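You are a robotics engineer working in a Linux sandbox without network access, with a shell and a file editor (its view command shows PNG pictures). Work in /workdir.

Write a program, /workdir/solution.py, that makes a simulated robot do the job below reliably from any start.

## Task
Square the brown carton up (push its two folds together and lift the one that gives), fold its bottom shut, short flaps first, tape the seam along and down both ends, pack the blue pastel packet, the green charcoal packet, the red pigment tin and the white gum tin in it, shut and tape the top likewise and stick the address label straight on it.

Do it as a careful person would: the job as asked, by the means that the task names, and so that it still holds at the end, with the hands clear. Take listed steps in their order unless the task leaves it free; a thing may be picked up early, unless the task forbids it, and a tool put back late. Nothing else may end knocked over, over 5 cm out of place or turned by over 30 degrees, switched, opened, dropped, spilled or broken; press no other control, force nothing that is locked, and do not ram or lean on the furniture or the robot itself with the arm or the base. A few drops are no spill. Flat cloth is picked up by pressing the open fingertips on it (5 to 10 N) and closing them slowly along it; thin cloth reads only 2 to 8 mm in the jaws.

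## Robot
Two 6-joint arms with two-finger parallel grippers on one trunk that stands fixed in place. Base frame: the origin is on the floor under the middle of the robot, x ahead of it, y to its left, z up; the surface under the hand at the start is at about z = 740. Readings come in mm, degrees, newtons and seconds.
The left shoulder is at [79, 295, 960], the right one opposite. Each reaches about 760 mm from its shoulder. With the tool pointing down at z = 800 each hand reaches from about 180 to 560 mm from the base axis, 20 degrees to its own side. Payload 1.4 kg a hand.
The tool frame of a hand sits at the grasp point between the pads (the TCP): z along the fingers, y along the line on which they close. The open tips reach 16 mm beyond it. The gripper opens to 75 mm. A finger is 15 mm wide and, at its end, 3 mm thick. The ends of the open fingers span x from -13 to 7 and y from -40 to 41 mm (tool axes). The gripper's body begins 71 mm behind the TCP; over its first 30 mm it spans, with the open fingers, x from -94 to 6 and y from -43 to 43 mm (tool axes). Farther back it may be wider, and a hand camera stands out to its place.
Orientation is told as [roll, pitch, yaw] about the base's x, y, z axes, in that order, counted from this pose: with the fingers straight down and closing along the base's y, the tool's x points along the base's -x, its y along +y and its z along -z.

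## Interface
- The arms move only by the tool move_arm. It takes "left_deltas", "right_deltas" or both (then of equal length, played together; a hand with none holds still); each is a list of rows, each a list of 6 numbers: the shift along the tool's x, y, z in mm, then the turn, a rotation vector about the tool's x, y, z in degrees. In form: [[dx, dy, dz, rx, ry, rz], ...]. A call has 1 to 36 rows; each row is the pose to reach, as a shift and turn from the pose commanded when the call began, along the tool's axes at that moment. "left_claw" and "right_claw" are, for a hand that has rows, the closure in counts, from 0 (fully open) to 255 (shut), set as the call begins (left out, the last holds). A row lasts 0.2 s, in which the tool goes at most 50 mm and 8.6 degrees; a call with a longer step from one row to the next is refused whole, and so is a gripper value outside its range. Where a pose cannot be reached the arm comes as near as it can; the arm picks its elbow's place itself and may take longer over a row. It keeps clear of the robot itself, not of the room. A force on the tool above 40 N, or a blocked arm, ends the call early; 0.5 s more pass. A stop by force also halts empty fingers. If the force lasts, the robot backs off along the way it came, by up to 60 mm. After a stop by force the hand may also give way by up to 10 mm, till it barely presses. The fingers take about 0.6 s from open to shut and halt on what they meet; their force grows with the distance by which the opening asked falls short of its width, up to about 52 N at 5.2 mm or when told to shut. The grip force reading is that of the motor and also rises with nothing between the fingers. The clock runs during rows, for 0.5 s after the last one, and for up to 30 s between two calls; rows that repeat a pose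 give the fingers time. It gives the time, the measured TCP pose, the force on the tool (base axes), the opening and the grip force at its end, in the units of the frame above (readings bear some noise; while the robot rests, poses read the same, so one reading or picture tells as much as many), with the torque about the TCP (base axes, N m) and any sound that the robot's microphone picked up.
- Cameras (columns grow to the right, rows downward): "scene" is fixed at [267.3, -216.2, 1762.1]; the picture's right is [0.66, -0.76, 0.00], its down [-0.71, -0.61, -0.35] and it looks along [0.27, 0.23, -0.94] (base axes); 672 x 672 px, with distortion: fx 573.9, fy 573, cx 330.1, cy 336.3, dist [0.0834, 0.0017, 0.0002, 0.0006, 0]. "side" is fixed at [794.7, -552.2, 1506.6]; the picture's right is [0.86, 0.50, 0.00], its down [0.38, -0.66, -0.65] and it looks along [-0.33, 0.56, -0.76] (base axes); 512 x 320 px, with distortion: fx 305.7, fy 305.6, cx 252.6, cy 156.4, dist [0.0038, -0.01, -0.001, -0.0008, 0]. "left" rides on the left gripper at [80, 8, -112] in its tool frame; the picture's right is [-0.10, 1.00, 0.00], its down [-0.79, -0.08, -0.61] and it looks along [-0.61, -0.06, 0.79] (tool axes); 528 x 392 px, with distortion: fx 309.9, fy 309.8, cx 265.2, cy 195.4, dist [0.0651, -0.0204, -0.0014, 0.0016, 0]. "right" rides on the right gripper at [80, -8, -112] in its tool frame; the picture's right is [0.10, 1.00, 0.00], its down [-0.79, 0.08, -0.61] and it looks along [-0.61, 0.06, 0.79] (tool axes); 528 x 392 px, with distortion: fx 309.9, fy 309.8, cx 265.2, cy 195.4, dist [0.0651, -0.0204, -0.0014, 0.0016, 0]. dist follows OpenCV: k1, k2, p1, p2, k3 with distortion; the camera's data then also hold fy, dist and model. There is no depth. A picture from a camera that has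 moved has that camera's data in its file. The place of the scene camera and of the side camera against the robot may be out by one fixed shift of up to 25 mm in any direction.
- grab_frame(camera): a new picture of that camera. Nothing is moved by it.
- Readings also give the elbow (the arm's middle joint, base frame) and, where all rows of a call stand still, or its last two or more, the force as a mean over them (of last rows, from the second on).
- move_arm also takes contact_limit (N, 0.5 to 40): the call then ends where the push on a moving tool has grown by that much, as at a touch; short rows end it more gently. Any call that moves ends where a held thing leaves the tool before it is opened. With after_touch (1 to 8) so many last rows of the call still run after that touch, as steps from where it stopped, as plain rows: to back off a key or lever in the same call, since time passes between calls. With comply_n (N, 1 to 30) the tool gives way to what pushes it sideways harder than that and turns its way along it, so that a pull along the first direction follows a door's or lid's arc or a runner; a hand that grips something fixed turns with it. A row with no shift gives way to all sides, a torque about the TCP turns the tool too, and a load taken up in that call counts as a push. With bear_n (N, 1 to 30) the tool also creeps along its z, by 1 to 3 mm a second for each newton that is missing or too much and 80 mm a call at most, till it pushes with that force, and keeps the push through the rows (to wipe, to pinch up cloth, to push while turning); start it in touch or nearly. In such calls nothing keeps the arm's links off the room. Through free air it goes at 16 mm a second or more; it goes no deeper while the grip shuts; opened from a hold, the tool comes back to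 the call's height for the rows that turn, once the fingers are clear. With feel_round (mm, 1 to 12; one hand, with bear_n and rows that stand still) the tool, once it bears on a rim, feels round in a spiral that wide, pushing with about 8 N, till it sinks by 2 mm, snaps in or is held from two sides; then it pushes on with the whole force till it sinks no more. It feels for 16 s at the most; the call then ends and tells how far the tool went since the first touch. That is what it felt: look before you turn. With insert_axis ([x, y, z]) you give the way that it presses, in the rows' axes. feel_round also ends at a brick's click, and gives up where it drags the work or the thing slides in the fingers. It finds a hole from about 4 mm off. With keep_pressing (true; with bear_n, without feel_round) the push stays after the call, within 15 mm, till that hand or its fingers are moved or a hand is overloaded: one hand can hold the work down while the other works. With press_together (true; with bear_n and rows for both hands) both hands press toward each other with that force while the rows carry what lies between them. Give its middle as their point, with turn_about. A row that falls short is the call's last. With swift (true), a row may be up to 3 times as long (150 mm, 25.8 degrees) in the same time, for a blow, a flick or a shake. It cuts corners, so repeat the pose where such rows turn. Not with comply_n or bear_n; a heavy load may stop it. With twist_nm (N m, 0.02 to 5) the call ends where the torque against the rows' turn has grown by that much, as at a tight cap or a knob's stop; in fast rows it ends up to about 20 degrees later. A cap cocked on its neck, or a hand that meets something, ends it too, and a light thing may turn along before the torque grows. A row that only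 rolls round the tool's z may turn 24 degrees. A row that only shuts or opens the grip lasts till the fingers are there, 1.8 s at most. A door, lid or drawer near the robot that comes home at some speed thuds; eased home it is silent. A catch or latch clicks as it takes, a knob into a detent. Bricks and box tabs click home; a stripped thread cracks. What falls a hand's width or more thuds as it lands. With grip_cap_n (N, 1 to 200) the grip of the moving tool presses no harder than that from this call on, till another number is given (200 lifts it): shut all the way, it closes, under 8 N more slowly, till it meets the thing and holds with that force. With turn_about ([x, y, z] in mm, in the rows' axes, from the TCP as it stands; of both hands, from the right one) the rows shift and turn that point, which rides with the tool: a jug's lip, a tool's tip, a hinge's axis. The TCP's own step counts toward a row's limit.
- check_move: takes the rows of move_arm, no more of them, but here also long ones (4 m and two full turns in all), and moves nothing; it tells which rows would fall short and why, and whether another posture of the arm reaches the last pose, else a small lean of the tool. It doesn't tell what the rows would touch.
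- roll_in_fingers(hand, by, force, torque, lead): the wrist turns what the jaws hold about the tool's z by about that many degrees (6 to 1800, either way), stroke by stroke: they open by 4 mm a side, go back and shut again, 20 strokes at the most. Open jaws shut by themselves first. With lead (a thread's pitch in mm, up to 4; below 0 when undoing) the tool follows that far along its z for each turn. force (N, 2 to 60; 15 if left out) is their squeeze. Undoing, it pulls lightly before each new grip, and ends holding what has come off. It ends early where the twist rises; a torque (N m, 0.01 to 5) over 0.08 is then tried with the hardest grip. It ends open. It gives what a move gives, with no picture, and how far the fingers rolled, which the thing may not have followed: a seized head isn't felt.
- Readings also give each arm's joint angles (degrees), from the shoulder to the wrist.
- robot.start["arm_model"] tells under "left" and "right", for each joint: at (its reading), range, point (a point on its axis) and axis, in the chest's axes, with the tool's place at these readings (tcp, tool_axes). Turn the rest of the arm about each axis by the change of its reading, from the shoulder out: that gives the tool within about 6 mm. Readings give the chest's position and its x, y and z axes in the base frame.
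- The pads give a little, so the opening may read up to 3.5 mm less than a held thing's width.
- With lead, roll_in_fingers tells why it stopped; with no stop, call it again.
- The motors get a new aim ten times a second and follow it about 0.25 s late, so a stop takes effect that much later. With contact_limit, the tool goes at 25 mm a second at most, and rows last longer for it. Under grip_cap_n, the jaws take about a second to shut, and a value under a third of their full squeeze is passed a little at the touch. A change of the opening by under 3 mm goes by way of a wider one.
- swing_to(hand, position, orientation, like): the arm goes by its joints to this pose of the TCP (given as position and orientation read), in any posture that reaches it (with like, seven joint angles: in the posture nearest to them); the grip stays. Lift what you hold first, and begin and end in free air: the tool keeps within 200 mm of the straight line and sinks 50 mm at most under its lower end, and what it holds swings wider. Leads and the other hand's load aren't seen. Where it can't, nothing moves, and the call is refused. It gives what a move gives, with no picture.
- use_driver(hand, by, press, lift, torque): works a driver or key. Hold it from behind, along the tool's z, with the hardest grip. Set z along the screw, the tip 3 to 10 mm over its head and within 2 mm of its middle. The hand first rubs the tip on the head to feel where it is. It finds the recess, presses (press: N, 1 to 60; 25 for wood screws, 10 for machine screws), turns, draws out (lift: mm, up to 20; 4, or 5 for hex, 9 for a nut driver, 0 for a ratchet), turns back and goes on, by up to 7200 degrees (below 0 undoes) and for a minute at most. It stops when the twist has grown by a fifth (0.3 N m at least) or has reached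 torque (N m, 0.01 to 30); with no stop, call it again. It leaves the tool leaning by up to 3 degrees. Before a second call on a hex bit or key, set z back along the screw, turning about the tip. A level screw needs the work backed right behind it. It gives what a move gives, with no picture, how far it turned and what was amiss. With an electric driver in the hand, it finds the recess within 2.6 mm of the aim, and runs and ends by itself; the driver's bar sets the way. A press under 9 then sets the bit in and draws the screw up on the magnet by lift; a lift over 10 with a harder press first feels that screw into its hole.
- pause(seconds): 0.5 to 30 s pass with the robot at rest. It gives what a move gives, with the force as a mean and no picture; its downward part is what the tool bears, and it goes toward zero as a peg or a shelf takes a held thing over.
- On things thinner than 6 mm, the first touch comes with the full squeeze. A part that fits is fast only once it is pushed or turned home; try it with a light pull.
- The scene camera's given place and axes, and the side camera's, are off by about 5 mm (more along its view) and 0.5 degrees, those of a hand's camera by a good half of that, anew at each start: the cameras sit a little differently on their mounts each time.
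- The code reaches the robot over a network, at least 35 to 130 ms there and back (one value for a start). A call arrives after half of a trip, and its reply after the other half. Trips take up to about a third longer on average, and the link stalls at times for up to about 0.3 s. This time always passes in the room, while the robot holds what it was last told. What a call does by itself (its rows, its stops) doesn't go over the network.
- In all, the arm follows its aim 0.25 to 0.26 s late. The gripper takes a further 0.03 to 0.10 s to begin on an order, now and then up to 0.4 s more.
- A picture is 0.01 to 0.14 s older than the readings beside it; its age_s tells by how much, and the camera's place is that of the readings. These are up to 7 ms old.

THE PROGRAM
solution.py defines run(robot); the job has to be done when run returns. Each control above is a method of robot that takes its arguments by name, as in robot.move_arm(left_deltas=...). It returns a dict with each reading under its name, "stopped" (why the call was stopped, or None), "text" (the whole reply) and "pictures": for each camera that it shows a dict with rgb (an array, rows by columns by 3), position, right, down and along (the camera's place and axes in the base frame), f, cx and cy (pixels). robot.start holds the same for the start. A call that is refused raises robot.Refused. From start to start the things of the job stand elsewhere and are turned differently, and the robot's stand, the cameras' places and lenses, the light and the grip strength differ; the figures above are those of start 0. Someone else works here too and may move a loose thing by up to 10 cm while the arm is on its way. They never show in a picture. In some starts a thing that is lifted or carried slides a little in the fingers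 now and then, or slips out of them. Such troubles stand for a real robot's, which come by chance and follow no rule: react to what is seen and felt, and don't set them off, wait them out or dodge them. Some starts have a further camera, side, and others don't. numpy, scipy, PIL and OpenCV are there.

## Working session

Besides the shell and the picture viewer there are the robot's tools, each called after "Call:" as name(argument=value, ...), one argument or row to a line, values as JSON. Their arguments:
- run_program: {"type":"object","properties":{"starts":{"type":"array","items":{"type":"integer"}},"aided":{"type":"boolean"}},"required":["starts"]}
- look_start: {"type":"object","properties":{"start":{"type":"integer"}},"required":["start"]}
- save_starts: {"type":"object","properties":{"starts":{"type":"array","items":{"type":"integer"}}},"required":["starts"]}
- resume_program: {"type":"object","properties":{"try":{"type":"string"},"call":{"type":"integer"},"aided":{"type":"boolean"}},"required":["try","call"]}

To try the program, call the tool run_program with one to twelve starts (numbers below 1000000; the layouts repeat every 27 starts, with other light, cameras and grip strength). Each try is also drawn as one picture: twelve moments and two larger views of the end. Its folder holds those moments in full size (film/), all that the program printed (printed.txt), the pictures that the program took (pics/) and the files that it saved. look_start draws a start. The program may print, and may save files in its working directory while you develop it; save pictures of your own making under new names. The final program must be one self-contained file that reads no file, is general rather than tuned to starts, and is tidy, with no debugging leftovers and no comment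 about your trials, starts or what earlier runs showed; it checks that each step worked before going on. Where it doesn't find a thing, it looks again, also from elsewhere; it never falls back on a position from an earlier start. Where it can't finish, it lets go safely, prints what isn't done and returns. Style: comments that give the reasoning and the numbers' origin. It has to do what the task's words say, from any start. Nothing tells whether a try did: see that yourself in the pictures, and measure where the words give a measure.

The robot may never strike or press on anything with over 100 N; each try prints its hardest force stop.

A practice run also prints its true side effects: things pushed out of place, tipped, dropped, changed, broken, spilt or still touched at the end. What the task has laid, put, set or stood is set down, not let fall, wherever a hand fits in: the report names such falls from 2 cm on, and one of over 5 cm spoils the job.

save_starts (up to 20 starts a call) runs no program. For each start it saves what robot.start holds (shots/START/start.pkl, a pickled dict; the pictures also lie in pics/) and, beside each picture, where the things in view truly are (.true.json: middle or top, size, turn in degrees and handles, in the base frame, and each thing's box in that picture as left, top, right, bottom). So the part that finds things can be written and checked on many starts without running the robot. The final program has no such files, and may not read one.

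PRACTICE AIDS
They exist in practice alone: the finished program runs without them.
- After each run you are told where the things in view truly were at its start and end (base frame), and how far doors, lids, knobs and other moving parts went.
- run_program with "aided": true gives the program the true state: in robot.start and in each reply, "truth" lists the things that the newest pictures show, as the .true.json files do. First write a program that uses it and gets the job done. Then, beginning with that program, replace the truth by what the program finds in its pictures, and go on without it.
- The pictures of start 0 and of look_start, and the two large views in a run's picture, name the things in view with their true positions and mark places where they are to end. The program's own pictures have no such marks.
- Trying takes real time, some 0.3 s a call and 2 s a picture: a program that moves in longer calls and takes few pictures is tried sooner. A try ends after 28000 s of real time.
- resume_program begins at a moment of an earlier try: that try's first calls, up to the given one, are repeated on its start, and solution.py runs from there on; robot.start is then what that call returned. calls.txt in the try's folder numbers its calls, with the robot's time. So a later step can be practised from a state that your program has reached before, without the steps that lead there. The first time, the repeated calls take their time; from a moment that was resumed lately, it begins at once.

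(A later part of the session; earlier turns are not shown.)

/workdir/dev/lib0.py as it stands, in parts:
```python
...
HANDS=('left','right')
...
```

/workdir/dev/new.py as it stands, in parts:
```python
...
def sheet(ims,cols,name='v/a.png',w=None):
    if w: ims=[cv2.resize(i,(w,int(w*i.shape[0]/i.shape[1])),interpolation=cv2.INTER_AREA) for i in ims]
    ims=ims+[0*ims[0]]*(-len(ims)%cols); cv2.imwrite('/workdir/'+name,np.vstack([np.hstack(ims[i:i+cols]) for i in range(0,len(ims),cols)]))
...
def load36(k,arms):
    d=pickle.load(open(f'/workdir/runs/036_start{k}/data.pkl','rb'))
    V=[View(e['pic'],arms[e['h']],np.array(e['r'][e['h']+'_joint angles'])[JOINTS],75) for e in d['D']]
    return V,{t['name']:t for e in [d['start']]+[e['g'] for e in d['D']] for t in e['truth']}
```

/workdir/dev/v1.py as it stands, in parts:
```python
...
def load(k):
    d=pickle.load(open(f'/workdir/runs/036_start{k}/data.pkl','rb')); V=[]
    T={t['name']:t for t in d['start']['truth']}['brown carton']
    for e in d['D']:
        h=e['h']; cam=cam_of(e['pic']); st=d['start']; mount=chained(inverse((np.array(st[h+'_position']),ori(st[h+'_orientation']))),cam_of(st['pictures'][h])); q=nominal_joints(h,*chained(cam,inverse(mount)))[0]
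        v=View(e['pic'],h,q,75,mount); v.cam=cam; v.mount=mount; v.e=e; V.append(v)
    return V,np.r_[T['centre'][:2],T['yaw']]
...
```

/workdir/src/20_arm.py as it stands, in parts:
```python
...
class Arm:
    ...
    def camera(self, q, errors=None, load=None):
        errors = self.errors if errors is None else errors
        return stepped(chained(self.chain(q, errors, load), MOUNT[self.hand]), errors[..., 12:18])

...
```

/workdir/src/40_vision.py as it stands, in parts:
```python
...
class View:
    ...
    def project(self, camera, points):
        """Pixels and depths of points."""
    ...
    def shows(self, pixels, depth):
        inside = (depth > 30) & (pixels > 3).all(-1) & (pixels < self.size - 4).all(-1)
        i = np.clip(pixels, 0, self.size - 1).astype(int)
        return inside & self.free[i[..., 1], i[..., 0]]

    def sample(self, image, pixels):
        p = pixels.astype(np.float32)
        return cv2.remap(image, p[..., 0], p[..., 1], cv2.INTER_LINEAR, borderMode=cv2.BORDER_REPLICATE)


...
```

```bash
cd /workdir && cat dev/steps.py dev/tr.py mk.py dev/e18.py dev/e19.py dev/e20.py
```

```text
def square(b,C,yaw,slide=110):
    u=rz(yaw)@X; v=np.cross(Z,u); R0=tool(-Z,-v)
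    RL=rot(v,-35)@R0; RR=rot(v,-25)@R0
    pl=C-135*u-0*v; prr=C+305*u-0*v
    b.play({'left':b.jpath('left',pl+70*Z,RL),'right':b.jpath('right',prr+70*Z,RR)},{'left':255,'right':255})
    b.go2([(pl+22*Z,RL)],[(prr+22*Z,RR)],step=15); b.go2([(pl+3*Z,RL,-2*Z)],[(prr+2*Z,RR,-2*Z)],n=6); pr(b,'go')
    b.go2([(pl+12*u,RL,-3*Z+5*u),(pl+12*u,RL,-3*Z+25*u)],[(prr-15*u+1*Z,RR,-5*u),(prr-15*u+3*Z,RR,-25*u)],n=4); pr(b,'push')
    def at(a,f,sh=0,up=0):
        c,s=cs(a); sh=sh*u
        lean=np.interp(a,[20,85,110,135],[-25,-10,-30,-35])
        r=(prr-20*u+sh+170*((c-1)*u+s*Z)-np.interp(a,[0,10,95,135],[0,10,8,14])*Z,rot(v,lean)@R0,-f*u+np.interp(a,[70,100],[0,-2])*Z)
        back=np.clip((a-108)/12,0,1)
        l=(pl+12*u+sh+up*Z+back*(-70*u+60*Z)+np.clip((a-120)/15,0,1)*(-70*u+70*Z),rot(v,np.interp(a,[85,100],[-35,-48]))@R0,((0 if up else np.interp(a,[20,35],[-3,-1]))*Z+f*u)*(1-back))
        return [l],[r]
    for grp in (((10,22),(20,15),(30,8)),((45,4),(60,2),(75,1),(85,1)),((85,1,0,12),(85,1,slide/2,12),(85,1,slide,12)),((95,1,slide,12),(108,1,slide,12)),((114,0,slide,12),(120,0,slide,12)),((128,0,slide,12),(140,0,slide,12))):
        W=[at(*x) for x in grp]
        b.go2(sum((w[0] for w in W),[]),sum((w[1] for w in W),[]),n=3); pr(b,'lift %d'%grp[-1][0])
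        if b.r['stopped']: return False
    b.r=b.robot.pause(seconds=4)
    b.play({'right':b.path('right',[(at(a,0,slide)[1][0][0]+d*(u+.5*Z),at(a,0,slide)[1][0][1]) for a,d in ((120,0),(105,5),(90,15))]+[(at(80,0,slide)[1][0][0]+40*u+40*Z,R0)])}); pr(b,'back')
    return True
def flip(b,c,u,c2,u2,F=7,sense=1):
    """squeeze the long walls, lift and spin the carton half a turn"""
    def place(t,z):
        ut=unit(u+(u2-u)*t); return np.r_[(c+(c2-c)*t)[:2],z],np.cross(Z,ut),rz(np.degrees(np.arctan2(np.cross(u,ut)[2],u@ut)))
    key=[(0,841,0),(0,920,10),(.5,930,90),(1,920,170),(1,827,180)]; R0={}
    for h in HANDS:
        n=-SG[h]*np.cross(Z,u); tilt=np.degrees(np.arccos(-RS[:,:,2]@n)); R=RS[tilt<28]; m=[]
        for t,z,a in key:
            p,f,Q=place(t,z); Rt=Q@R@rz(SG[h]*sense*a); P=p-SG[h]*88.5*f-Rt@TIP
            m+=[margins(h,P,Rt)[1],((Rt[:,2]@HULL[0].T).min(1)+P[:,2]-TABLE-15)/2]
        m=np.min(m,0); i=np.argmax(np.minimum(m,10)-.2*tilt[tilt<28]); R0[h]=R[i]; print(h,'margin',m[i],'tilt',tilt[tilt<28][i])
    def at(h,t,z,a,gap=0,F=0):
        p,f,Q=place(t,z); n=-SG[h]*f
        return p+(88.5+gap)*n,Q@R0[h]@rz(SG[h]*sense*a),-F*n+(.6*Z if F else 0)
    def go(ws,tag,**k):
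        b.go2(*[[at(h,*w) for w in ws] for h in HANDS],**k); pr(b,tag)
    b.play({h:b.jpath(h,*at(h,0,960,0,60)[:2]) for h in HANDS},{h:255 for h in HANDS})
    go([(0,841,0,25)],'beside')
    go([(0,841,0,0),(0,841,0,0,F)],'squeezed',n=4)
    go([(0,920,10,0,F)],'up',n=5); b.pic('side')
    for t,z,a in((.25,930,50),(.5,930,90),(.75,930,130),(1,920,170)): go([(t,z,a,0,F)],'spin %d'%a,n=6)
    b.pic('side')
    go([(1,827,180,0,F)],'down',n=8)
    go([(1,827,180,0,0),(1,827,180,30,0)],'let go',n=3)
    go([(1,960,180,50,0)],'clear')
def stand(b,c,u,S,u2,p0=30,p1=78):
    h='right'; v=np.cross(Z,u); b.pt[h]=np.zeros(3)
    sx=max((1,-1),key=lambda sx:b.kin[h].solve(c-122*v+87*Z,tool(rot(-u,p0)@v,sx*u))[1]+b.kin[h].solve(np.r_[S,1000.]+87*np.cross(Z,u2),tool(rot(-u2,p1)@np.cross(Z,u2),sx*u2))[1])
    R=tool(rot(-u,p0)@v,sx*u); P=c-122*v+87*Z
    b.goj(h,P-60*v+40*Z,R,claw=60); b.go(h,P-45*v+15*Z); b.settle(h,n=1); pr(b,'before flap',[h]); b.pic(h)
    b.go(h,P+8*Z,step=12); pr(b,'at flap',[h])
    b.go(h,P+40*Z+10*v,claw=255,step=7); pr(b,'pinched %s'%b.r[h+'_opening'],[h]); b.pic(h)
    piv0=c+133*v-85*Z; piv1=np.r_[S,TABLE]-85*np.cross(Z,u2)
    def at(th):
        t=np.clip((th-10)/70,0,1); ut=unit(u+(u2-u)*t); vt=np.cross(Z,ut); Q=rot(-ut,th); pitch=min(p1,th+p0-10*t)
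        z=rot(-ut,pitch)@vt
        return piv0+(piv1-piv0)*t+Q@(-183.5*vt+172*Z)-72*z,tool(z,sx*ut)
    for grp in((10,20),(30,40),(50,60),(70,80),(90,)):
        b.play({h:b.path(h,[at(t) for t in grp],step=15)}); pr(b,'stand %d'%grp[-1],[h])
    b.grip(h,100); pr(b,'open',[h])
    p,R=b.aim(h); b.go(h,p-45*R[:,2],step=15); pr(b,'off',[h]); b.pt[h]=TIP.copy()
SG={'left':-1,'right':1}
def vee(h,u,lean,fwd,twist=0):
    f=np.cross(Z,u); z=unit(-Z-SG[h]*np.tan(np.radians(lean))*u+np.tan(np.radians(fwd))*f)
    return tool(z,rz(-SG[h]*twist)@(SG[h]*u))
def fold_short(b,c,u,amax=175,hold=6):
    f=np.cross(Z,u)
    def at(h,a,out=0,F=0):
        n=-SG[h]*u; co,si=cs(a); fw=np.interp(a,[0,120],[25,10]) if h=='right' else 5; rho=np.interp(a,[60,130],[62,56]); nn=-co*n+si*Z
        return (c+47*Z-121.75*n+rho*(si*n+co*Z)+(5+out)*nn+(.8*fw-15*(h=='right'))*f,vee(h,u,np.interp(a,[0,120,165],[35,28,12]),fw,np.interp(a,[60,140],[30,10])*(h=='right')),-F*nn)
    b.play({h:b.jpath(h,at(h,0,70)[0]+50*Z,at(h,0)[1]) for h in HANDS},{h:255 for h in HANDS})
    b.go2([at('left',0,30)],[at('right',0,30)]); pr(b,'beside')
    for grp in((0,15,30),(45,60,75,90),(105,120),(135,150),(165,amax)):
        b.go2(*[[at(h,a,0,min(3,a/15)) for a in grp] for h in HANDS],n=3); pr(b,'short %d'%grp[-1])
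    b.r=b.robot.pause(seconds=hold); pr(b,'held'); b.pic('side')
    b.go2(*[[at(h,a,o) for a,o in((160,0),(140,0),(120,0),(100,5),(80,10),(60,25))] for h in HANDS],n=2); pr(b,'released')
    b.go2(*[[(at(h,0,10)[0]+70*Z,vee(h,u,35,30 if h=='right' else 10,30*(h=='right')))] for h in HANDS]); pr(b,'up')
def fold_long(b,c,u,hold=5):
    f=np.cross(Z,u)
    RH={'right':vee('right',u,32,20,20),'left':vee('left',u,50,-2,80)}; S={'left':0,'right':0}
    def dr(h,a): return cs(a)[1]*SG[h]*f+cs(a)[0]*Z
    hinge={h:c+50.5*Z-86.75*SG[h]*f for h in HANDS}
    def at(h,a,out=0,k=0,up=0):
        s=max(a,S[h]); N=k*(130*min(1,a/10)+6*a)/63
        p=hinge[h]+87*dr(h,a)-24*dr(h,s)+(8 if h=='left' else 5)*dr(h,a-90)-out*SG[h]*f+up*Z+SG[h]*np.interp(a,[45,80],[10,22])*u
        return p,RH[h],N*dr(h,s+90)
    def ang(h):
        p=b.pose(h)[0]-hinge[h]; r=np.hypot(p@f,p[2])
        return np.degrees(np.arctan2(SG[h]*p@f,p[2])+6/r),r
    b.go2(*[[(at(h,0,15,0,40)[0]+SG[h]*100*u,at(h,0)[1]),at(h,0,20,0,40)] for h in HANDS])
    b.go2(*[[at(h,0,20)] for h in HANDS]); pr(b,'beside')
    b.go2(*[[at(h,a,0,1) for a in(0,10,20,30)] for h in HANDS],n=3); pr(b,'long 30')
    k={h:1 for h in HANDS}; a=30
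    for i in range(10):
        m={h:ang(h) for h in HANDS}; print(np.array(m['left']),np.array(m['right']),k)
        if min(m[h][0] for h in HANDS)>84: break
        for h in HANDS: k[h]=round(float(np.clip(k[h]+(a-m[h][0])/60,.6,1.7)),2)
        a=min(90,min(m[h][0] for h in HANDS)+15)
        b.go2(*[[at(h,a,0,k[h])] for h in HANDS],n=4); pr(b,'long %d'%a)
        if b.r['stopped']: return
    b.pic('side')
    b.r=b.robot.pause(seconds=hold); pr(b,'held')
    b.go2(*[[at(h,80,0,.4),at(h,60,0,0,5),(at(h,50,10,0,15)[0]+SG[h]*20*u,)] for h in HANDS],n=3); pr(b,'released')
    b.pic('side')
RN=np.array([[0,0,-1],[0,-1,0],[-1,0,0.]])
TILT=8; PG=np.array([-192,33.5,-3.]); RG=ori([0,-TILT,0])@rz(180); COM=np.array([-130,48,0.])
def take_gun(b,G,yaw):
    h='right'; b.pt[h]=np.zeros(3); com=G+rz(yaw)@COM
    for y2 in np.arange(yaw,yaw+60):
        P=com+rz(y2)@(PG-COM); R=rz(y2)@RG
        if min(b.kin[h].solve(p,R)[1] for p in(P,P+100*Z))>3: break
    P0=G+rz(yaw)@PG; P0=P0+.3*(P-P0); print('gun turned by',y2-yaw)
    b.goj(h,P0+110*Z,R,claw=0); b.go(h,P0+45*Z); b.pic(h)
    b.go(h,P0,step=12); b.go(h,P,claw=255,step=4,hold=3); pr(b,'gun gripped %s'%b.r[h+'_opening'],[h])
    b.mem['load'+h]=(3.9,RG.T@(COM-PG))
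    b.go(h,P+120*Z); b.pic(h); print(things(dict(truth=b.truth)).get('red tape gun'))
    b.pt[h]=RG.T@-PG
def put_gun(b,P,R):
    h='right'; b.pt[h]=np.zeros(3)
    b.goj(h,P+130*Z,R); b.go(h,P+25*Z); b.go(h,P,F=3.9*-Z,step=6); pr(b,'gun down',[h])
    b.mem['load'+h]=(0,np.zeros(3)); b.W[h]=np.zeros(3); b.grip(h,60); b.go(h,P+90*Z); b.pt[h]=TIP.copy(); b.pic(h); print(things(dict(truth=b.truth)).get('red tape gun'))
def gun(u,phi):
    """tool axes with the gun nose down, leaning phi toward the left"""
    return np.array([np.cross(Z,u),-u,Z]).T@rx(-phi)@RN@RG
def hold_seam(b,c,u,F=12):
    h='left'; R=vee(h,u,36,5); p=c-80*u+54*Z
    b.play({h:b.path(h,[(p+90*Z-20*u,R)])},{h:0}); b.pic(h)
    b.play({h:b.path(h,[(p+40*Z,R),(p+20*Z,R,-5*Z),(p,R,-F*Z)],n=3)}); pr(b,'seam held',[h])
def frame(b):
    b.pic('side'); b.r['truth']=b.truth
    c,R=carton_truth(b.r); u=R[:,0].copy(); u[2]=0
    return c,unit(u)
def gun_truth(b):
    g=things(b.r)['red tape gun']; cc=np.array(g['centre']); d=unit(np.array(g['handles'][0])-cc)
    Rr=b.pose('right')[1]@RG.T
    n=Rr[:,2].copy(); n[2]=0; n=unit(n)*np.sin(np.radians(g['tilt']))+Z*np.cos(np.radians(g['tilt']))
    R=Rot.align_vectors([d,n],[unit([-93.4,-17,0]),Z],weights=[10,1])[0].as_matrix()
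    return cc+R@[141.5,-50.5,0],R,rvec(Rr.T@R)
CAM={'left':(np.array([80,8,-112.]),np.array([[-.10,1,0],[-.79,-.08,-.61],[-.61,-.06,.79]]).T),'right':(np.array([80,-8,-112.]),np.array([[.10,1,0],[-.79,.08,-.61],[-.61,.06,.79]]).T)}
def view(b,h,eye,at,up=10):
    """put the camera at eye, looking at the point at; the roll is free"""
    t,C=CAM[h]; U,_,V=np.linalg.svd(C); C=U@V@rx(up); best=None
    for a in range(0,360,10):
        R=tool(np.array(at)-eye,rz(a)@X+.01*Z)@C.T; p=eye-R@t; q,m=b.kin[h].solve(p,R); s=min(m,15)-.02*np.abs(q-b.des[h]).sum()
        if best is None or s>best[0]: best=(s,m,p,R)
    if best[1]<0: print('view margin',best[1])
    b.goj(h,best[2]+best[3]@b.pt[h],best[3]); return b.pic(h)
def gungo(b,du,dz,phi,F,tag,n=4,pic=None,df=0,cu=None):
    h='right'
    if cu is None: c,R=carton_truth(b.r); u=unit(R[:,0]*[1,1,0])
    else: c,u=cu
    f=np.cross(Z,u); B=np.array([u,f,Z])
    e=gun_truth(b)[0]-b.pose(h)[0] if 'red tape gun' in things(b.r) else 0
    b.play({h:b.path(h,[(c+du*u+dz*Z+df*f-e,gun(u,phi),np.array(F)@B)],n=n)}); heard=b.r.get('heard')
    if pic: b.pic(pic)
    p,R,w=gun_truth(b); c,_=carton_truth(b.r)
    print(tag,'t',b.r['time_s'],'roller',B@(p-c),'true-read',B@(p-b.pose(h)[0]),'F',B@b.Fext(h),cstate(b.r)[:50],heard)
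import sys,pickle,base64
res=None
if len(sys.argv)>2:
    run,call=sys.argv[2],int(sys.argv[3])
    t=[float(l.split()[1]) for l in open(f'runs/{run}/calls.txt') if l.split()[0]==str(call)][0]
    L=[l for l in pickle.load(open(f'runs/{run}/log.pkl','rb')) if l['r']['time_s']<=t+.06][-1]
    st=pickle.loads(L['state']); st['r0']=L['r']; res=base64.b64encode(pickle.dumps(st))
    print('resume at',t,L['r']['time_s'])
open('solution.py','w').write('RESUME=%r\n'%res+open('dev/lib0.py').read()+open('dev/hand.py').read()+open('dev/steps.py').read()+open('dev/tr.py').read()+open(sys.argv[1]).read())
def main(b):
    c,u=frame(b); f=np.cross(Z,u); h='left'
    d=rz(-55)@u; R=tool(-cs(55)[0]*Z+cs(55)[1]*d,rz(30)@-d); P=c+15*u+55*f+52*Z
    p,R0=b.aim(h); GP=(gun_pts()-PG)@RG
    L=b.path(h,[(p+20*Z-20*u,R0),(p+45*Z-55*u+40*f,R0),(c-100*u+140*f+100*Z,R),(P+45*f+45*Z,R),(P+20*Z,R)])
    print([round(clearance(b.kin,{'left':q,'right':b.q('right')},(0,0),GP)) for q,_ in L])
    b.play({h:L},{h:255}); b.play({h:b.path(h,[(P,R,-12*Z)],n=4)}); pr(b,'held'); b.pic('left'); b.pic('side')
    cu=(c,u)
    gungo(b,-75,65,20,[0,0,-5],'top4',n=6,cu=cu)
    gungo(b,-105,65,45,[0,0,-4],'top5',n=6,cu=cu)
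    gungo(b,-140,68,60,[0,0,0],'off',n=6,cu=cu)
    gungo(b,-143,35,70,[0,0,0],'down1',cu=cu)
    gungo(b,-136,35,70,[0,0,0],'touch',cu=cu)
    for F,dz in((1,30),(2,25),(3,20),(4,15),(5,10),(5,0)): gungo(b,-136,dz,70,[F,0,0],'F%d'%F)
    for phi in(62,55,48,42,36,30):
        gungo(b,-136,0,phi,[2,0,0],'phi%d'%phi)
        if b.r.get('heard')=='snap': break
    gungo(b,-170,0,50,[0,0,0],'away'); b.pic('side')
    b.go(h,P+30*Z+30*f); b.go(h,c-100*u+160*f+100*Z,claw=0)
    b.go('right',c-180*u+100*Z,gun(u,10)); b.go('right',np.array([420,-330,990.]),gun(rz(-30)@u,0))
    view(b,'left',c-300*u+130*Z+60*f,c-120*u+20*Z)
def main(b):
    put_gun(b,np.array([437,-528,766.]),rz(27)@RG)
    c,u=frame(b); f=rz(52)@X
    b.go('right',np.array([380,-400,930.]))
    flip(b,c,u,np.array([400,-70,0.]),np.cross(f,Z)); b.pic('side')
def main(b):
    h='right'; b.goj('left',np.array([300,420,1000.]),ori([0,-20,0])); b.pic(h); out=[]
    for q in np.array([[-2.2, 7.2, 90.7, -33.0, 19.2, -8.6], [-5.2, 10.2, 93.7, -36.0, 22.2, -5.6], [-19.9, -3.4, 85.8, -21.6, 53.4, -11.3], [-22.9, -6.4, 82.8, -18.6, 56.4, -8.3], [-4.8, -4.0, 64.2, -50.8, 42.7, 1.6], [-1.8, -1.0, 67.2, -53.8, 45.7, -1.4], [9.0, 4.3, 76.1, -76.7, 41.8, 33.8], [12.0, 1.3, 79.1, -73.7, 38.8, 30.8], [-13.7, 11.2, 89.8, -49.3, 7.0, 1.1], [-10.7, 8.2, 92.8, -52.3, 10.0, -1.9], [-20.7, 16.4, 86.3, 3.1, 49.6, 26.6], [-17.7, 13.4, 89.3, 6.1, 52.6, 29.6], [2.4, -2.0, 134.9, -40.1, 32.8, 71.6], [5.4, 1.0, 131.9, -43.1, 29.8, 74.6], [-7.2, -8.5, 104.6, -83.0, 48.7, 100.8], [-10.2, -5.5, 107.6, -80.0, 51.7, 103.8], [-16.0, 33.9, 96.8, -83.0, 59.2, 113.0], [-19.0, 36.9, 93.8, -80.0, 56.2, 110.0], [-47.0, 49.5, 118.5, -83.0, 23.9, 113.0], [-44.0, 52.5, 115.5, -80.0, 26.9, 110.0], [-54.2, 52.2, 78.4, -69.5, 23.8, 56.6], [-57.2, 49.2, 75.4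, -66.5, 26.8, 59.6], [-45.0, 45.4, 38.5, -30.5, 7.0, 48.8], [-48.0, 48.4, 35.5, -27.5, 10.0, 45.8], [-52.0, 37.4, 48.5, -44.1, 51.7, 61.7], [-49.0, 40.4, 45.5, -47.1, 54.7, 64.7], [-27.2, 39.2, 38.5, 10.4, 16.2, 38.3], [-24.2, 36.2, 35.5, 13.4, 19.2, 35.3], [-36.5, -3.9, 53.7, 41.6, 7.0, 42.7], [-33.5, -0.9, 50.7, 44.6, 10.0, 45.7], [-33.7, -15.0, 29.0, 83.0, 7.7, -45.1], [-36.7, -12.0, 26.0, 80.0, 10.7, -42.1], [-10.7, -20.6, 47.4, 62.9, 63.5, -33.1], [-7.7, -23.6, 50.4, 65.9, 60.5, -30.1], [-32.1, -18.6, 49.4, 83.0, 32.9, 6.1], [-29.1, -15.6, 52.4, 80.0, 35.9, 9.1], [-45.8, 43.1, 34.8, 64.1, 7.0, -6.5], [-48.8, 46.1, 31.8, 67.1, 10.0, -9.5], [-51.7, 30.3, 33.2, 81.6, 7.0, -30.3], [-54.7, 27.3, 36.2, 78.6, 10.0, -27.3], [-65.8, -0.2, 43.7, 83.0, 7.0, -8.5], [-68.8, 2.8, 46.7, 80.0, 10.0, -5.5], [-64.5, 23.9, 71.6, 31.9, 70.0, 37.1], [-67.5, 20.9, 74.6, 28.9, 73.0, 40.1], [-65.0, 4.7, 55.4, 57.3, 83.9, 22.3], [-62.0, 1.7, 52.4, 54.3, 80.9, 25.3], [-53.1, -7.3, 67.0, 3.9, 144.5, -35.1], [-50.1, -4.3, 70.0, 6.9, 141.5, -32.1], [-57.8, -0.4, 71.4, 45.4, 131.8, -113.0], [-60.8, 2.6, 68.4, 42.4, 128.8, -110.0], [-45.4, 28.0, 64.7, -9.7, 170.3, -61.3], [-48.4, 31.0, 67.7, -6.7, 173.3, -58.3], [-42.4, 41.7, 88.8, -10.3, 162.8, -95.5], [-39.4, 38.7, 85.8, -13.3, 165.8, -92.5], [-23.6, 6.2, 37.3, -50.0, 173.0, -44.5], [-26.6, 3.2, 34.3, -47.0, 170.0, -41.5], [-48.2, 14.8, 48.0, 14.8, 155.4, -37.2], [-51.2, 17.8, 51.0, 17.8, 152.4, -40.2], [-44.0, 50.1, 62.3, -41.4, 130.6, 15.2], [-47.0, 53.1, 65.3, -38.4, 133.6, 12.2], [-40.2, 34.1, 46.8, -46.7, 155.7, -10.8], [-43.2, 37.1, 43.8, -49.7, 152.7, -7.8], [-47.2, -2.3, 53.1, -83.0, 101.2, -20.4], [-44.2, -5.3, 50.1, -80.0, 98.2, -23.4], [-28.1, -17.9, 59.1, -65.5, 60.8, -15.5], [-31.1, -14.9, 62.1, -68.5, 57.8, -18.5], [-1.0, -19.1,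 73.9, -20.4, 73.8, 29.6], [-4.0, -16.1, 76.9, -17.4, 76.8, 26.6], [32.3, -13.7, 99.2, 14.4, 56.0, -49.8], [29.3, -10.7, 102.2, 17.4, 53.0, -46.8]]):
        q0=b.des[h]; n=int(np.abs(q-q0).max()/7)+1
        b.play({h:[(q0+(q-q0)*i/n,np.zeros(3)) for i in range(1,n+1)]})
        out.append(dict(q=b.q(h),cmd=b.cmd[h],dir=b.dir[h],p=b.r[h+'_position'],o=b.r[h+'_orientation'],g=things(b.r).get('red tape gun'),F=b.F(h),op=b.r[h+'_opening']))
    pickle.dump(out,open('cal.pkl','wb'))
```

```bash
cd /workdir && cat dev/e16.py dev/e17.py dev/e15.py dev/e21.py; cat dev/v10.py dev/v11.py; ls runs; ls shots/0 shots/0/pics; cat shots/0/pics/*scene*.true.json | head -80; cat tab.py; python tab.py | head -40
```

```text
def main(b):
    c,u=frame(b); f=np.cross(Z,u); h='right'; B=np.array([u,f,Z])
    b.go(h,c-180*u+100*Z,gun(u,10)); b.go(h,np.array([450,-300,990.]),gun(rz(-30)@u,0))
    b.pic('side')
    view(b,'left',c-230*u+170*Z+60*f,c-70*u+40*Z)
    view(b,'left',c-100*u+260*Z+30*f,c+0*u+50*Z)
    view(b,'left',c-60*u+200*Z+30*f,c+100*u+50*Z)
def main(b):
    c,u=frame(b)
    for dz in(35,30,25,20,15,10,5,0): gungo(b,-130,dz+6,68,[0,0,0],'push',n=3,pic='left' if dz in(20,0) else None)
    gungo(b,-150,0,68,[0,0,0],'away',pic='left')
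def main(b):
    c,u=frame(b); f=np.cross(Z,u); h='right'; B=np.array([u,f,Z])
    p,R=b.aim('left'); b.go('left',p+25*Z-30*u,R)
    cam=np.array([400,330,900.]); 
    b.go('left',np.array([330,170,950.]),R)
    z=unit(np.array([-.15,-.6,-.8])); R=tool(z,Y)
    b.goj('left',np.array([400,230,860.]),R); b.pic('left')
    def go(du,dz,phi,F,tag,n=4,pic=False,df=0):
        e=gun_truth(b)[0]-b.pose(h)[0] if 'red tape gun' in things(b.r) else 0
        b.play({h:b.path(h,[(c+du*u+dz*Z+df*f-e,gun(u,phi),F)],n=n)})
        if pic: b.pic('left')
        p,R,w=gun_truth(b); T=things(b.r)
        print(tag,'t',b.r['time_s'],'roller',B@(p-c),'true-read',B@(p-b.pose(h)[0]),'rot',w,'F',B@b.Fext(h),cstate(b.r),[T[k] for k in T if 'tape' in k and k!='red tape gun'],[l for l in b.r['text'].split('\n') if 'ound' in l or 'hear' in l])
    go(-75,65,15,-5*Z,'top4',n=6)
    go(-105,65,35,-4*Z,'top5',pic=True,n=6)
    go(-135,68,50,0*Z,'off',pic=True,n=6)
    go(-145,45,62,0*Z,'down1',pic=True)
    go(-143,20,68,0*Z,'down2',pic=True)
    go(-138,0,68,0*Z,'down3',pic=True)
    go(-138,0,45,0*Z,'tilt1',pic=True)
    go(-146,-3,25,0*Z,'tilt2',pic=True)
    go(-152,-12,10,0*Z,'tilt3',pic=True)
    go(-175,-12,10,0*Z,'away',pic=True)
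def low(kin,q):
    p,R=kin.fk(q); W=p+HULL[75]@R.T; C,r=arm_balls(kin,q)
    plat=np.maximum(W[:,0]-170,W[:,2]-919).min()
    return min(W[:,2].min()-830,(C[:,2]-r).min()-830,plat-25)
def line_ok(kin,a,b_): return min(low(kin,a+(b_-a)*t) for t in np.linspace(0,1,12))>0
def views(b,h,target,n,rng):
    t,C=CAM[h]; U,_,V=np.linalg.svd(C); C=U@V; R=RS
    d=np.c_[rng.uniform(-.25,.25,len(R)),rng.uniform(-.4,0,len(R)),np.ones(len(R))]@C.T; d/=np.linalg.norm(d,axis=1)[:,None]
    dw=np.einsum('nij,nj->ni',R,d); P=target+np.c_[rng.uniform(-60,60,(len(R),2)),np.zeros(len(R))]-dw*rng.uniform(280,460,len(R))[:,None]-R@t
    q,m=margins(h,P,R); ok=(m>5)&(dw[:,2]<-.62); q=q[ok]; q=np.array([x for x in q[:700] if low(b.kin[h],x)>15])
    S=[b.des[h]]
    for i in range(n): S.append(q[np.argmax(np.min([np.linalg.norm((q-s)*[1.5,1.5,1.5,1,1,.5],axis=1) for s in S],0))])
    out=[S.pop(0)]
    while S: out.append(S.pop(int(np.argmin([np.abs(s-out[-1]).max() for s in S]))))
    return out[1:]
def jline(b,h,qb):
    qa=b.des[h]; n=int(np.abs(qb-qa).max()/4)+1
    return [(qa+(qb-qa)*k/n,np.zeros(3)) for k in range(1,n+1)]
def main(b):
    rng=np.random.default_rng(0); D=[]; start={k:v for k,v in b.robot.start.items()}
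    T=things(b.r); g=T['brown carton']; target=np.array(g['centre'])+rz(g['yaw'])@[85,0,0]
    park={h:b.kin[h].solve(np.array([230,-470*SG[h],980.]),rz(-45*SG[h])@R_DOWN@rz(180))[0] for h in HANDS}; print(park)
    home={h:b.kin[h].solve(np.array([330,-200*SG[h],980.]),rz(20*SG[h])@R_DOWN@rz(180))[0] for h in HANDS}
    for h,g in(HANDS[::-1],HANDS):
        b.play({g:jline(b,g,park[g]),h:jline(b,h,home[h])})
        for q in views(b,h,target,14,rng):
            if not line_ok(b.kin[h],b.des[h],q):
                b.play({h:jline(b,h,home[h])})
                if not line_ok(b.kin[h],b.des[h],q): print('skip'); continue
            L=jline(b,h,q); b.play({h:L+L[-1:]})
            r=b.robot.grab_frame(camera=h); D.append(dict(h=h,pic=r['pictures'][h],r={k:v for k,v in b.r.items() if k!='pictures'},g={k:v for k,v in r.items() if k!='pictures'},des=b.des[h],cmd=b.cmd[h],dir=b.dir[h]))
            print(h,b.r['time_s'],q,b.q(h)-q)
        b.play({h:jline(b,h,home[h])})
    pickle.dump(dict(start=start,D=D),open('data.pkl','wb'))
exec(open('/workdir/dev/new.py').read())
ims=[]
for k in (6,13,9):
    arms={h:Arm(h) for h in HANDS}; V,T=load36(k,arms); eL,eR,_=pickle.load(open(f'dev/cal{k}.pkl','rb'))
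    for h,e in zip(HANDS,(eL,eR)):
        W=[v for v in V if v.hand==h]; im=np.mean([v.rgb for v in W],0).astype('u1')[...,::-1]; cam=stepped(MOUNT[h],e[12:18]); row=[]
        for s in(-1,1):
            c=W[0].project(MOUNT[h],vec(0,s*38,10))[0].astype(int); S=7
            crop=cv2.resize(np.ascontiguousarray(im[c[1]-16:c[1]+34,c[0]-22:c[0]+22]),None,fx=S,fy=S,interpolation=cv2.INTER_CUBIC); crop=np.clip(crop*1.6,0,255).astype('u1')
            for C,col in((cam,(0,255,0)),(MOUNT[h],(0,0,255))):
                for p in([-5,s*37.5,16],[5,s*37.5,16],[7,s*37.5,0],[-21,s*37.5,0]):
                    px=(W[0].project(C,vec(*p))[0]-c+[22,16]+.5)*S; cv2.circle(crop,tuple(px.astype(int)),3,col,-1)
            ims.append(crop)
sheet(ims,4)
exec(open('/workdir/dev/new.py').read())
S={}; canvas=np.full((700,900,3),30,'u1'); COL={'blue':(255,100,0),'green':(0,220,0),'red pig':(0,0,255),'white':(255,255,255),'label f':(130,60,130),'brown':(40,110,170),'table':(130,130,130),'red tape':(0,180,255),'addr':(255,255,0)}
rows=[]
for k in range(40):
    s=pickle.load(open(f'shots/{k}/start.pkl','rb'))
    for h in HANDS:
        v=View(s['pictures'][h],Arm(h),np.array(s[h+'_joint angles'])[JOINTS],75); T=json.load(open(f'shots/{k}/pics/000_{h}.true.json'))['things']
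        tones=np.log(v.image+10)@OPPONENT; rest=v.free.copy()
        for t in T:
            if 'box' in t: l,tp,r,b=t['box']; rest[max(tp-10,0):b+10,max(l-10,0):r+10]=False
        grey=rest&(np.abs(tones[...,1]+.1)<.15); tb=np.median(tones[grey],0); rows.append(tb)
        for t in T:
            key=[c for c in COL if t['name'].startswith(c)]
            if not key or 'box' not in t or 'moves' in t: continue
            l,tp,r,b=t['box']; m=np.zeros_like(rest); m[max(tp+(b-tp)//4,0):b-(b-tp)//4,max(l+(r-l)//4,0):r-(r-l)//4]=1; m&=v.free
            if m.sum()>30:
                x=tones[m][::max(1,m.sum()//25)]-[tb[0],0,0]
                for p in x: cv2.circle(canvas,(int(400+p[1]*280),int(350-p[2]*450)),1,COL[key[0]],-1)
                S.setdefault(key[0],[]).append(x)
for x in np.arange(-1.25,1.8,.25): cv2.putText(canvas,'%g'%x,(int(400+x*280)-8,695),0,.4,(200,200,200)); cv2.line(canvas,(int(400+x*280),0),(int(400+x*280),680),(70,70,70))
for y in np.arange(-.7,.8,.1): cv2.putText(canvas,'%.1f'%y,(0,int(350-y*450)),0,.4,(200,200,200)); cv2.line(canvas,(30,int(350-y*450)),(900,int(350-y*450)),(60,60,60))
cv2.imwrite('v/a.png',canvas); rows=np.array(rows); print('table',rows.mean(0),rows.std(0),rows.min(0),rows.max(0))
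for k,v in S.items(): print(k,np.percentile(np.vstack(v)[:,0],[5,25,50,75,95]))
003_start0
004_start0
005_start0
006_start0
007_start0
008_start0
009_start4
010_start4
011_start4
012_start4
013_start6
014_start6
015_start6
016_start6
017_start6
018_start6
019_start6
020_start0
021_start6
022_start6
023_start6
024_start6
025_start6
026_start6
027_start6
028_start6
029_start6
030_start6
031_start6
032_start6
033_start6
034_start6
035_start6
036_start13
036_start21
036_start6
036_start9
shots/0:
pics
start.pkl

shots/0/pics:
000_left.json
000_left.png
000_left.true.json
000_right.json
000_right.png
000_right.true.json
000_scene.json
000_scene.png
000_scene.true.json
000_side.json
000_side.png
000_side.true.json
{"time_s": 0.0, "things": [{"name": "brown carton", "centre": [450.0, -11.0, 742.0], "size": [240.0, 101.0, 4.0], "yaw": -94.0, "tilt": 0, "foot_top_z": [740.0, 743.0]}, {"name": "blue pastel packet", "centre": [522.0, 183.0, 752.0], "size": [100.0, 54.0, 24.0], "yaw": 84.0, "tilt": 0, "foot_top_z": [740.0, 764.0], "box": [237, 263, 294, 319]}, {"name": "brown carton inside", "top": [405.0, -9.0, 828.0], "size": [228.0, 158.0], "yaw": -94.0}, {"name": "green charcoal packet", "centre": [449.0, 226.0, 751.0], "size": [110.0, 34.0, 22.0], "yaw": -95.0, "tilt": 0, "foot_top_z": [740.0, 762.0], "box": [196, 278, 247, 331]}, {"name": "red pigment tin", "centre": [548.0, 316.0, 761.0], "size": [48.0, 48.0, 42.0], "yaw": -129.0, "tilt": 0, "foot_top_z": [740.0, 782.0], "box": [210, 224, 238, 256]}, {"name": "white gum tin", "centre": [680.0, 86.0, 758.0], "size": [42.0, 42.0, 36.0], "yaw": 86.0, "tilt": 0, "foot_top_z": [740.0, 776.0], "box": [346, 251, 367, 278]}, {"name": "address label", "centre": [644.0, 208.0, 815.0], "size": [76.0, 114.0, 0.0], "yaw": -85.0, "tilt": 0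, "foot_top_z": [814.0, 816.0], "box": [261, 194, 330, 258]}, {"name": "brown carton front bottom flap", "centre": [356.0, -5.0, 742.0], "handles": [[324.0, 36.0, 742.0]], "moves": "turns", "axis": [0.06, 1.0, 0.0], "pivot": [399.0, -8.0, 742.0], "now": 0.0, "shut_open": [90.0, 0.0], "box": [292, 420, 316, 477]}, {"name": "brown carton back bottom flap", "centre": [345.0, -175.0, 752.0], "handles": [[308.0, -212.0, 752.0]], "moves": "turns", "axis": [-0.06, -1.0, 0.0], "pivot": [388.0, -178.0, 752.0], "now": 0.0, "shut_open": [90.0, 0.0], "box": [294, 422, 416, 561]}, {"name": "brown carton left bottom flap", "centre": [362.0, 29.0, 749.0], "handles": [[326.0, 4.0, 750.0]], "moves": "turns", "axis": [-0.06, -1.0, 0.03], "pivot": [405.0, 27.0, 749.0], "now": 0.0, "shut_open": [90.0, 0.0]}, {"name": "brown carton back wall", "centre": [439.0, -181.0, 752.0], "moves": "turns", "axis": [-1.0, 0.06, 0.0], "pivot": [431.0, -301.0, 750.0], "now": 178.0, "shut_open": [90.0, 0.0], "box": [315, 381, 458, 523]}, {"name": "brown carton left wall", "centre": [452.0, 24.0, 749.0], "moves": "turns", "axis": [-1.0, 0.06, 0.0], "pivot": [446.0, -61.0, 750.0], "now": 2.0, "shut_open": [90.0, 0.0], "box": [284, 323, 353, 419]}, {"name": "brown carton front top flap", "centre": [543.0, -17.0, 742.0], "handles": [[578.0, -20.0, 742.0]], "moves": "turns", "axis": [-0.06, -1.0, 0.0], "pivot": [500.0, -15.0, 742.0], "now": 0.0, "shut_open": [90.0, 0.0], "box": [322, 294, 387, 382]}, {"name": "brown carton left top flap", "centre": [542.0, 18.0, 749.0], "handles": [[576.0, 16.0, 749.0]], "moves": "turns", "axis": [0.06, 1.0, -0.03], "pivot": [499.0, 21.0, 749.0], "now": 0.0, "shut_open": [90.0, 0.0], "box": [290, 295, 384, 382]}, {"name": "brown carton back top flap", "centre": [532.0, -187.0, 752.0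], "handles": [[567.0, -189.0, 752.0]], "moves": "turns", "axis": [0.06, 1.0, 0.0], "pivot": [489.0, -184.0, 752.0], "now": 0.0, "shut_open": [90.0, 0.0], "box": [356, 351, 487, 476]}, {"name": "label feeder", "centre": [670.0, 210.0, 777.0], "size": [120.0, 118.0, 75.0], "yaw": -85.0, "tilt": 0, "foot_top_z": [740.0, 815.0], "box": [264, 180, 347, 268]}]}import json,glob,pickle,numpy as np
names=set()
for i in range(40):
    T={}
    for f in glob.glob(f'shots/{i}/pics/*.true.json'):
        for t in json.load(open(f))['things']:
            T.setdefault(t['name'],t); names.add(t['name'])
    s=pickle.load(open(f'shots/{i}/start.pkl','rb'))
    def f(n):
        t=T.get(n)
        if not t: return '-'
        return '%d,%d/%d'%(t['centre'][0],t['centre'][1],t.get('yaw',0))
    print(i,'side' in s['pictures'],[int(x) for x in s['pictures']['scene']['position']],*[f(n) for n in ['brown carton','blue pastel packet','green charcoal packet','red pigment tin','white gum tin','label feeder','address label']], T['brown carton']['size'] if 'brown carton' in T else '', T.get('brown carton',{}).get('foot_top_z'), [ (k,T[k]['centre'],T[k].get('size'),T[k].get('yaw')) for k in T if 'tape' in k])
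print(names)
0 True [267, -216, 1762] 450,-11/-94 522,183/84 449,226/-95 548,316/-129 680,86/86 670,210/-85 644,208/-85 [240.0, 101.0, 4.0] [740.0, 743.0] []
1 True [72, -787, 1306] - 464,185/-95 363,136/-60 548,47/-84 572,182/19 - 670,105/-90  None []
2 True [-301, 1070, 1145] 508,-55/-80 513,327/-171 446,189/68 552,238/-94 530,159/63 - 641,187/-104 [240.0, 101.0, 4.0] [740.0, 743.0] []
3 True [-141, -636, 1284] 459,-98/-93 471,99/3 336,248/-19 568,267/103 444,240/175 - 620,155/-90 [240.0, 101.0, 4.0] [740.0, 743.0] []
4 True [-16, 836, 1234] 355,-145/-89 486,71/-93 288,132/124 557,-44/37 394,92/-105 - 606,139/-104 [240.0, 101.0, 4.0] [740.0, 743.0] []
5 True [-44, -659, 1170] 515,-101/-89 484,115/65 400,133/95 655,101/-96 640,170/-20 - 763,154/-55 [240.0, 101.0, 4.0] [740.0, 743.0] []
6 True [-339, 1399, 1250] 455,-65/-90 427,185/106 335,150/-94 531,276/-90 603,266/-108 646,155/-90 620,155/-90 [240.0, 101.0, 4.0] [740.0, 743.0] []
7 True [-95, 1363, 1325] 405,-65/-90 365,145/-87 285,150/-94 587,13/-66 331,257/-75 596,155/-90 570,155/-90 [240.0, 101.0, 4.0] [740.0, 743.0] [('red tape gun', [424.0, -486.0, 769.0], [307.0, 125.0, 58.0], 10.0)]
8 True [-2, -850, 1289] 446,-180/-78 469,41/-90 380,20/56 734,-86/-86 549,23/138 - 659,73/-120 [240.0, 101.0, 4.0] [740.0, 743.0] []
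9 True [808, 831, 1124] 407,-191/-63 366,185/-74 365,54/-69 585,180/-159 510,24/119 - 685,26/-98 [240.0, 101.0, 4.0] [740.0, 743.0] []
10 True [-21, 743, 1203] 474,-148/-106 386,170/48 497,222/118 610,267/-156 293,43/-49 - 682,83/-105 [240.0, 101.0, 4.0] [740.0, 743.0] []
11 True [-44, -616, 1253] 470,-51/-75 494,321/-180 387,198/-89 471,215/-36 574,146/-13 - 675,204/-114 [240.0, 101.0, 4.0] [740.0, 743.0] []
12 True [-119, -750, 1286] 408,-218/-54 438,13/-91 331,89/-118 497,161/-65 524,-9/-179 - 652,63/-72 [240.0, 101.0, 4.0] [740.0, 743.0] []
13 True [528, 895, 1294] 323,-86/-71 396,153/-160 377,330/-97 561,-10/127 498,286/101 - 610,165/-53 [240.0, 101.0, 4.0] [740.0, 743.0] []
14 True [-62, -780, 1228] 493,-124/-90 410,220/149 308,154/74 573,207/168 539,49/-38 - 620,105/-90 [240.0, 101.0, 4.0] [740.0, 743.0] []
15 True [-87, -658, 1205] 503,-73/-83 523,331/20 421,214/-87 560,113/32 489,229/30 - 680,152/-95 [240.0, 101.0, 4.0] [740.0, 743.0] []
16 True [119, 809, 1171] 455,-15/-90 415,195/-87 352,282/-3 295,161/75 539,209/145 646,205/-90 620,205/-90 [240.0, 101.0, 4.0] [740.0, 743.0] []
17 True [-128, -803, 1186] 455,-165/-90 432,157/62 313,100/71 536,170/-88 633,-43/91 - 620,55/-90 [240.0, 101.0, 4.0] [740.0, 743.0] []
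18 True [-58, -819, 1249] 506,-244/-97 561,-28/-117 421,-18/-85 580,130/151 501,95/158 - 716,-58/-77 [240.0, 101.0, 4.0] [740.0, 743.0] []
19 True [-15, -848, 1116] 505,-165/-90 465,45/-87 385,50/-94 431,172/148 341,-52/88 - 670,55/-90 [240.0, 101.0, 4.0] [740.0, 743.0] []
20 True [-97, 836, 1066] 484,-85/-100 449,238/94 341,206/-136 605,291/-144 546,99/-123 - 680,96/-76 [240.0, 101.0, 4.0] [740.0, 743.0] []
21 True [-90, -789, 1212] 345,-164/-57 386,53/157 268,91/-112 432,147/-24 487,32/69 - 580,72/-77 [240.0, 101.0, 4.0] [740.0, 743.0] []
22 True [-164, -671, 1218] 454,-134/-66 396,67/-85 322,219/46 651,-51/-31 473,105/-148 - 592,184/-77 [240.0, 101.0, 4.0] [740.0, 743.0] []
23 True [-155, -760, 1308] 380,-234/-79 342,-8/-62 532,47/-82 380,151/69 431,3/91 - 659,20/-82 [240.0, 101.0, 4.0] [740.0, 743.0] []
24 True [-54, -653, 1087] 422,-66/-76 485,226/111 371,140/-116 594,139/-25 688,16/163 - 609,274/-74 [240.0, 101.0, 4.0] [740.0, 743.0] []
25 True [178, 753, 1177] 407,-102/-97 400,126/-97 312,226/-106 516,79/12 564,304/-19 - 597,106/-90 [240.0, 101.0, 4.0] [740.0, 743.0] []
26 True [-99, -817, 1234] 404,-208/-67 415,-5/-87 314,44/-86 604,138/-66 502,18/99 - 630,-23/-108 [240.0, 101.0, 4.0] [740.0, 743.0] []
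27 True [-81, 713, 1047] 450,-11/-94 522,183/84 449,226/-95 548,316/-129 680,86/86 - 644,208/-85 [240.0, 101.0, 4.0] [740.0, 743.0] []
28 True [-356, -899, 1437] - 464,185/-95 363,136/-60 548,47/-84 572,182/19 - 670,105/-90  None []
29 True [679, 868, 1106] 508,-55/-80 513,327/-171 446,189/68 552,238/-94 530,159/63 667,181/-104 641,187/-104 [240.0, 101.0, 4.0] [740.0, 743.0] []
30 True [-216, 1386, 1376] 459,-98/-93 471,99/3 336,248/-19 568,267/103 444,240/175 - 620,155/-90 [240.0, 101.0, 4.0] [740.0, 743.0] []
31 True [635, 900, 1174] 355,-145/-89 486,71/-93 288,132/124 557,-44/37 394,92/-105 - 606,139/-104 [240.0, 101.0, 4.0] [740.0, 743.0] [('red tape gun', [424.0, -536.0, 769.0], [307.0, 125.0, 58.0], 10.0)]
32 True [88, 1218, 1185] 515,-101/-89 484,115/65 400,133/95 655,101/-96 640,170/-20 - 763,154/-55 [240.0, 101.0, 4.0] [740.0, 743.0] []
33 True [317, 1324, 1300] 455,-65/-90 427,185/106 335,150/-94 531,276/-90 603,266/-108 - 620,155/-90 [240.0, 101.0, 4.0] [740.0, 743.0] []
34 True [-41, 746, 1053] 405,-65/-90 365,145/-87 285,150/-94 587,13/-66 331,257/-75 596,155/-90 570,155/-90 [240.0, 101.0, 4.0] [740.0, 743.0] []
35 True [-216, -744, 1160] 446,-180/-78 469,41/-90 380,20/56 734,-86/-86 549,23/138 - 659,73/-120 [240.0, 101.0, 4.0] [740.0, 743.0] []
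36 True [61, -181, 1809] 407,-191/-63 366,185/-74 365,54/-69 585,180/-159 510,24/119 - 685,26/-98 [240.0, 101.0, 4.0] [740.0, 743.0] [('red tape gun', [474.0, -586.0, 769.0], [307.0, 125.0, 58.0], 10.0)]
37 True [48, -763, 1239] 474,-148/-106 386,170/48 497,222/118 610,267/-156 293,43/-49 - 682,83/-105 [240.0, 101.0, 4.0] [740.0, 743.0] []
38 True [129, -741, 1194] 470,-51/-75 494,321/-180 387,198/-89 471,215/-36 574,146/-13 - 675,204/-114 [240.0, 101.0, 4.0] [740.0, 743.0] []
39 True [-184, -740, 1197] 408,-218/-54 438,13/-91 331,89/-118 497,161/-65 524,-9/-179 - 652,63/-72 [240.0, 101.0, 4.0] [740.0, 743.0] []
```

View /workdir/start0/pics/000_scene.png

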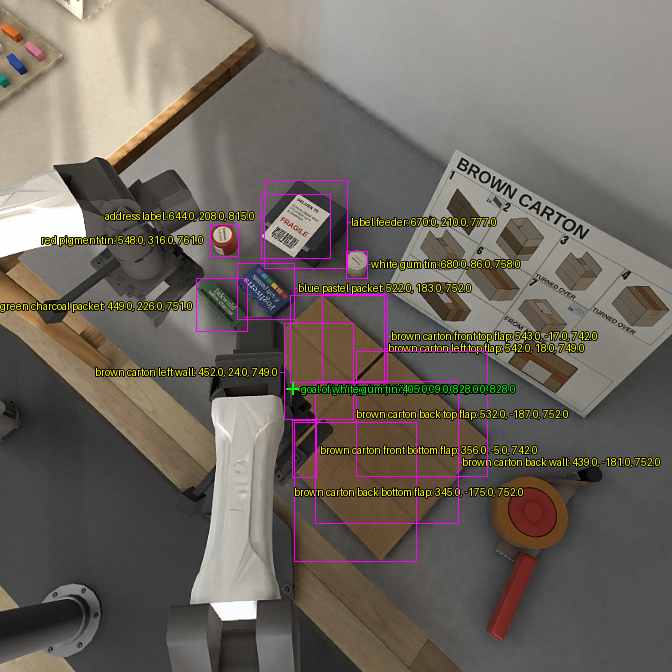

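```bash
cd /workdir && cat > dev/w1.py <<'E'
exec(open('/workdir/dev/new.py').read())
ims=[]
for k in (6,13,9):
    arms={h:Arm(h) for h in HANDS}; V,T=load36(k,arms); eL,eR,_=pickle.load(open(f'dev/cal{k}.pkl','rb'))
    arms['left'].errors,arms['right'].errors=eL,eR
    xs=np.arange(950,130,-2.);ys=np.arange(620,-780,-2.)
    G=np.stack([*np.meshgrid(xs,ys,indexing='ij'),np.full((len(xs),len(ys)),742.)],-1)
    S=[]
    for v in V:
        px,d=v.project(arms[v.hand].camera(v.q),G); im=v.sample(v.image,px); im[~v.shows(px,d)]=np.nan; S.append(im)
    m=np.nan_to_num(np.nanmedian(S,0)); ims.append(m[...,::-1].clip(0,255).astype('u1'))
    print(k,{n:(t.get('centre'),t.get('yaw')) for n,t in T.items() if 'moves' not in t})
sheet(ims,2)
E
python dev/w1.py 2>/dev/null
```

```text
6 {'brown carton': ([455.0, -65.0, 742.0], -90.0), 'blue pastel packet': ([427.0, 185.0, 752.0], 106.0), 'brown carton inside': (None, -90.0), 'green charcoal packet': ([335.0, 150.0, 751.0], -94.0), 'red pigment tin': ([531.0, 276.0, 761.0], -90.0), 'white gum tin': ([603.0, 266.0, 758.0], -108.0), 'address label': ([620.0, 155.0, 815.0], -90.0), 'label feeder': ([646.0, 155.0, 777.0], -90.0), 'red tape gun': ([474.0, -486.0, 769.0], 10.0), 'carton leaflet': ([809.0, -200.0, 873.0], -90.0)}
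13 {'brown carton': ([323.0, -86.0, 742.0], -71.0), 'blue pastel packet': ([396.0, 153.0, 752.0], -160.0), 'brown carton inside': (None, -71.0), 'green charcoal packet': ([377.0, 330.0, 751.0], -97.0), 'red pigment tin': ([561.0, -10.0, 761.0], 127.0), 'white gum tin': ([498.0, 286.0, 758.0], 101.0), 'address label': ([610.0, 165.0, 815.0], -53.0), 'red tape gun': ([424.0, -486.0, 769.0], 10.0), 'carton leaflet': ([727.0, -230.0, 873.0], -86.0), 'label feeder': ([631.0, 181.0, 777.0], -53.0)}
9 {'brown carton': ([407.0, -191.0, 742.0], -63.0), 'blue pastel packet': ([366.0, 185.0, 752.0], -74.0), 'brown carton inside': (None, -63.0), 'green charcoal packet': ([365.0, 54.0, 751.0], -69.0), 'red pigment tin': ([585.0, 180.0, 761.0], -159.0), 'white gum tin': ([510.0, 24.0, 758.0], 119.0), 'address label': ([685.0, 26.0, 815.0], -98.0), 'label feeder': ([710.0, 22.0, 777.0], -98.0), 'red tape gun': ([474.0, -586.0, 769.0], 10.0), 'carton leaflet': ([785.0, -354.0, 873.0], -87.0)}
```

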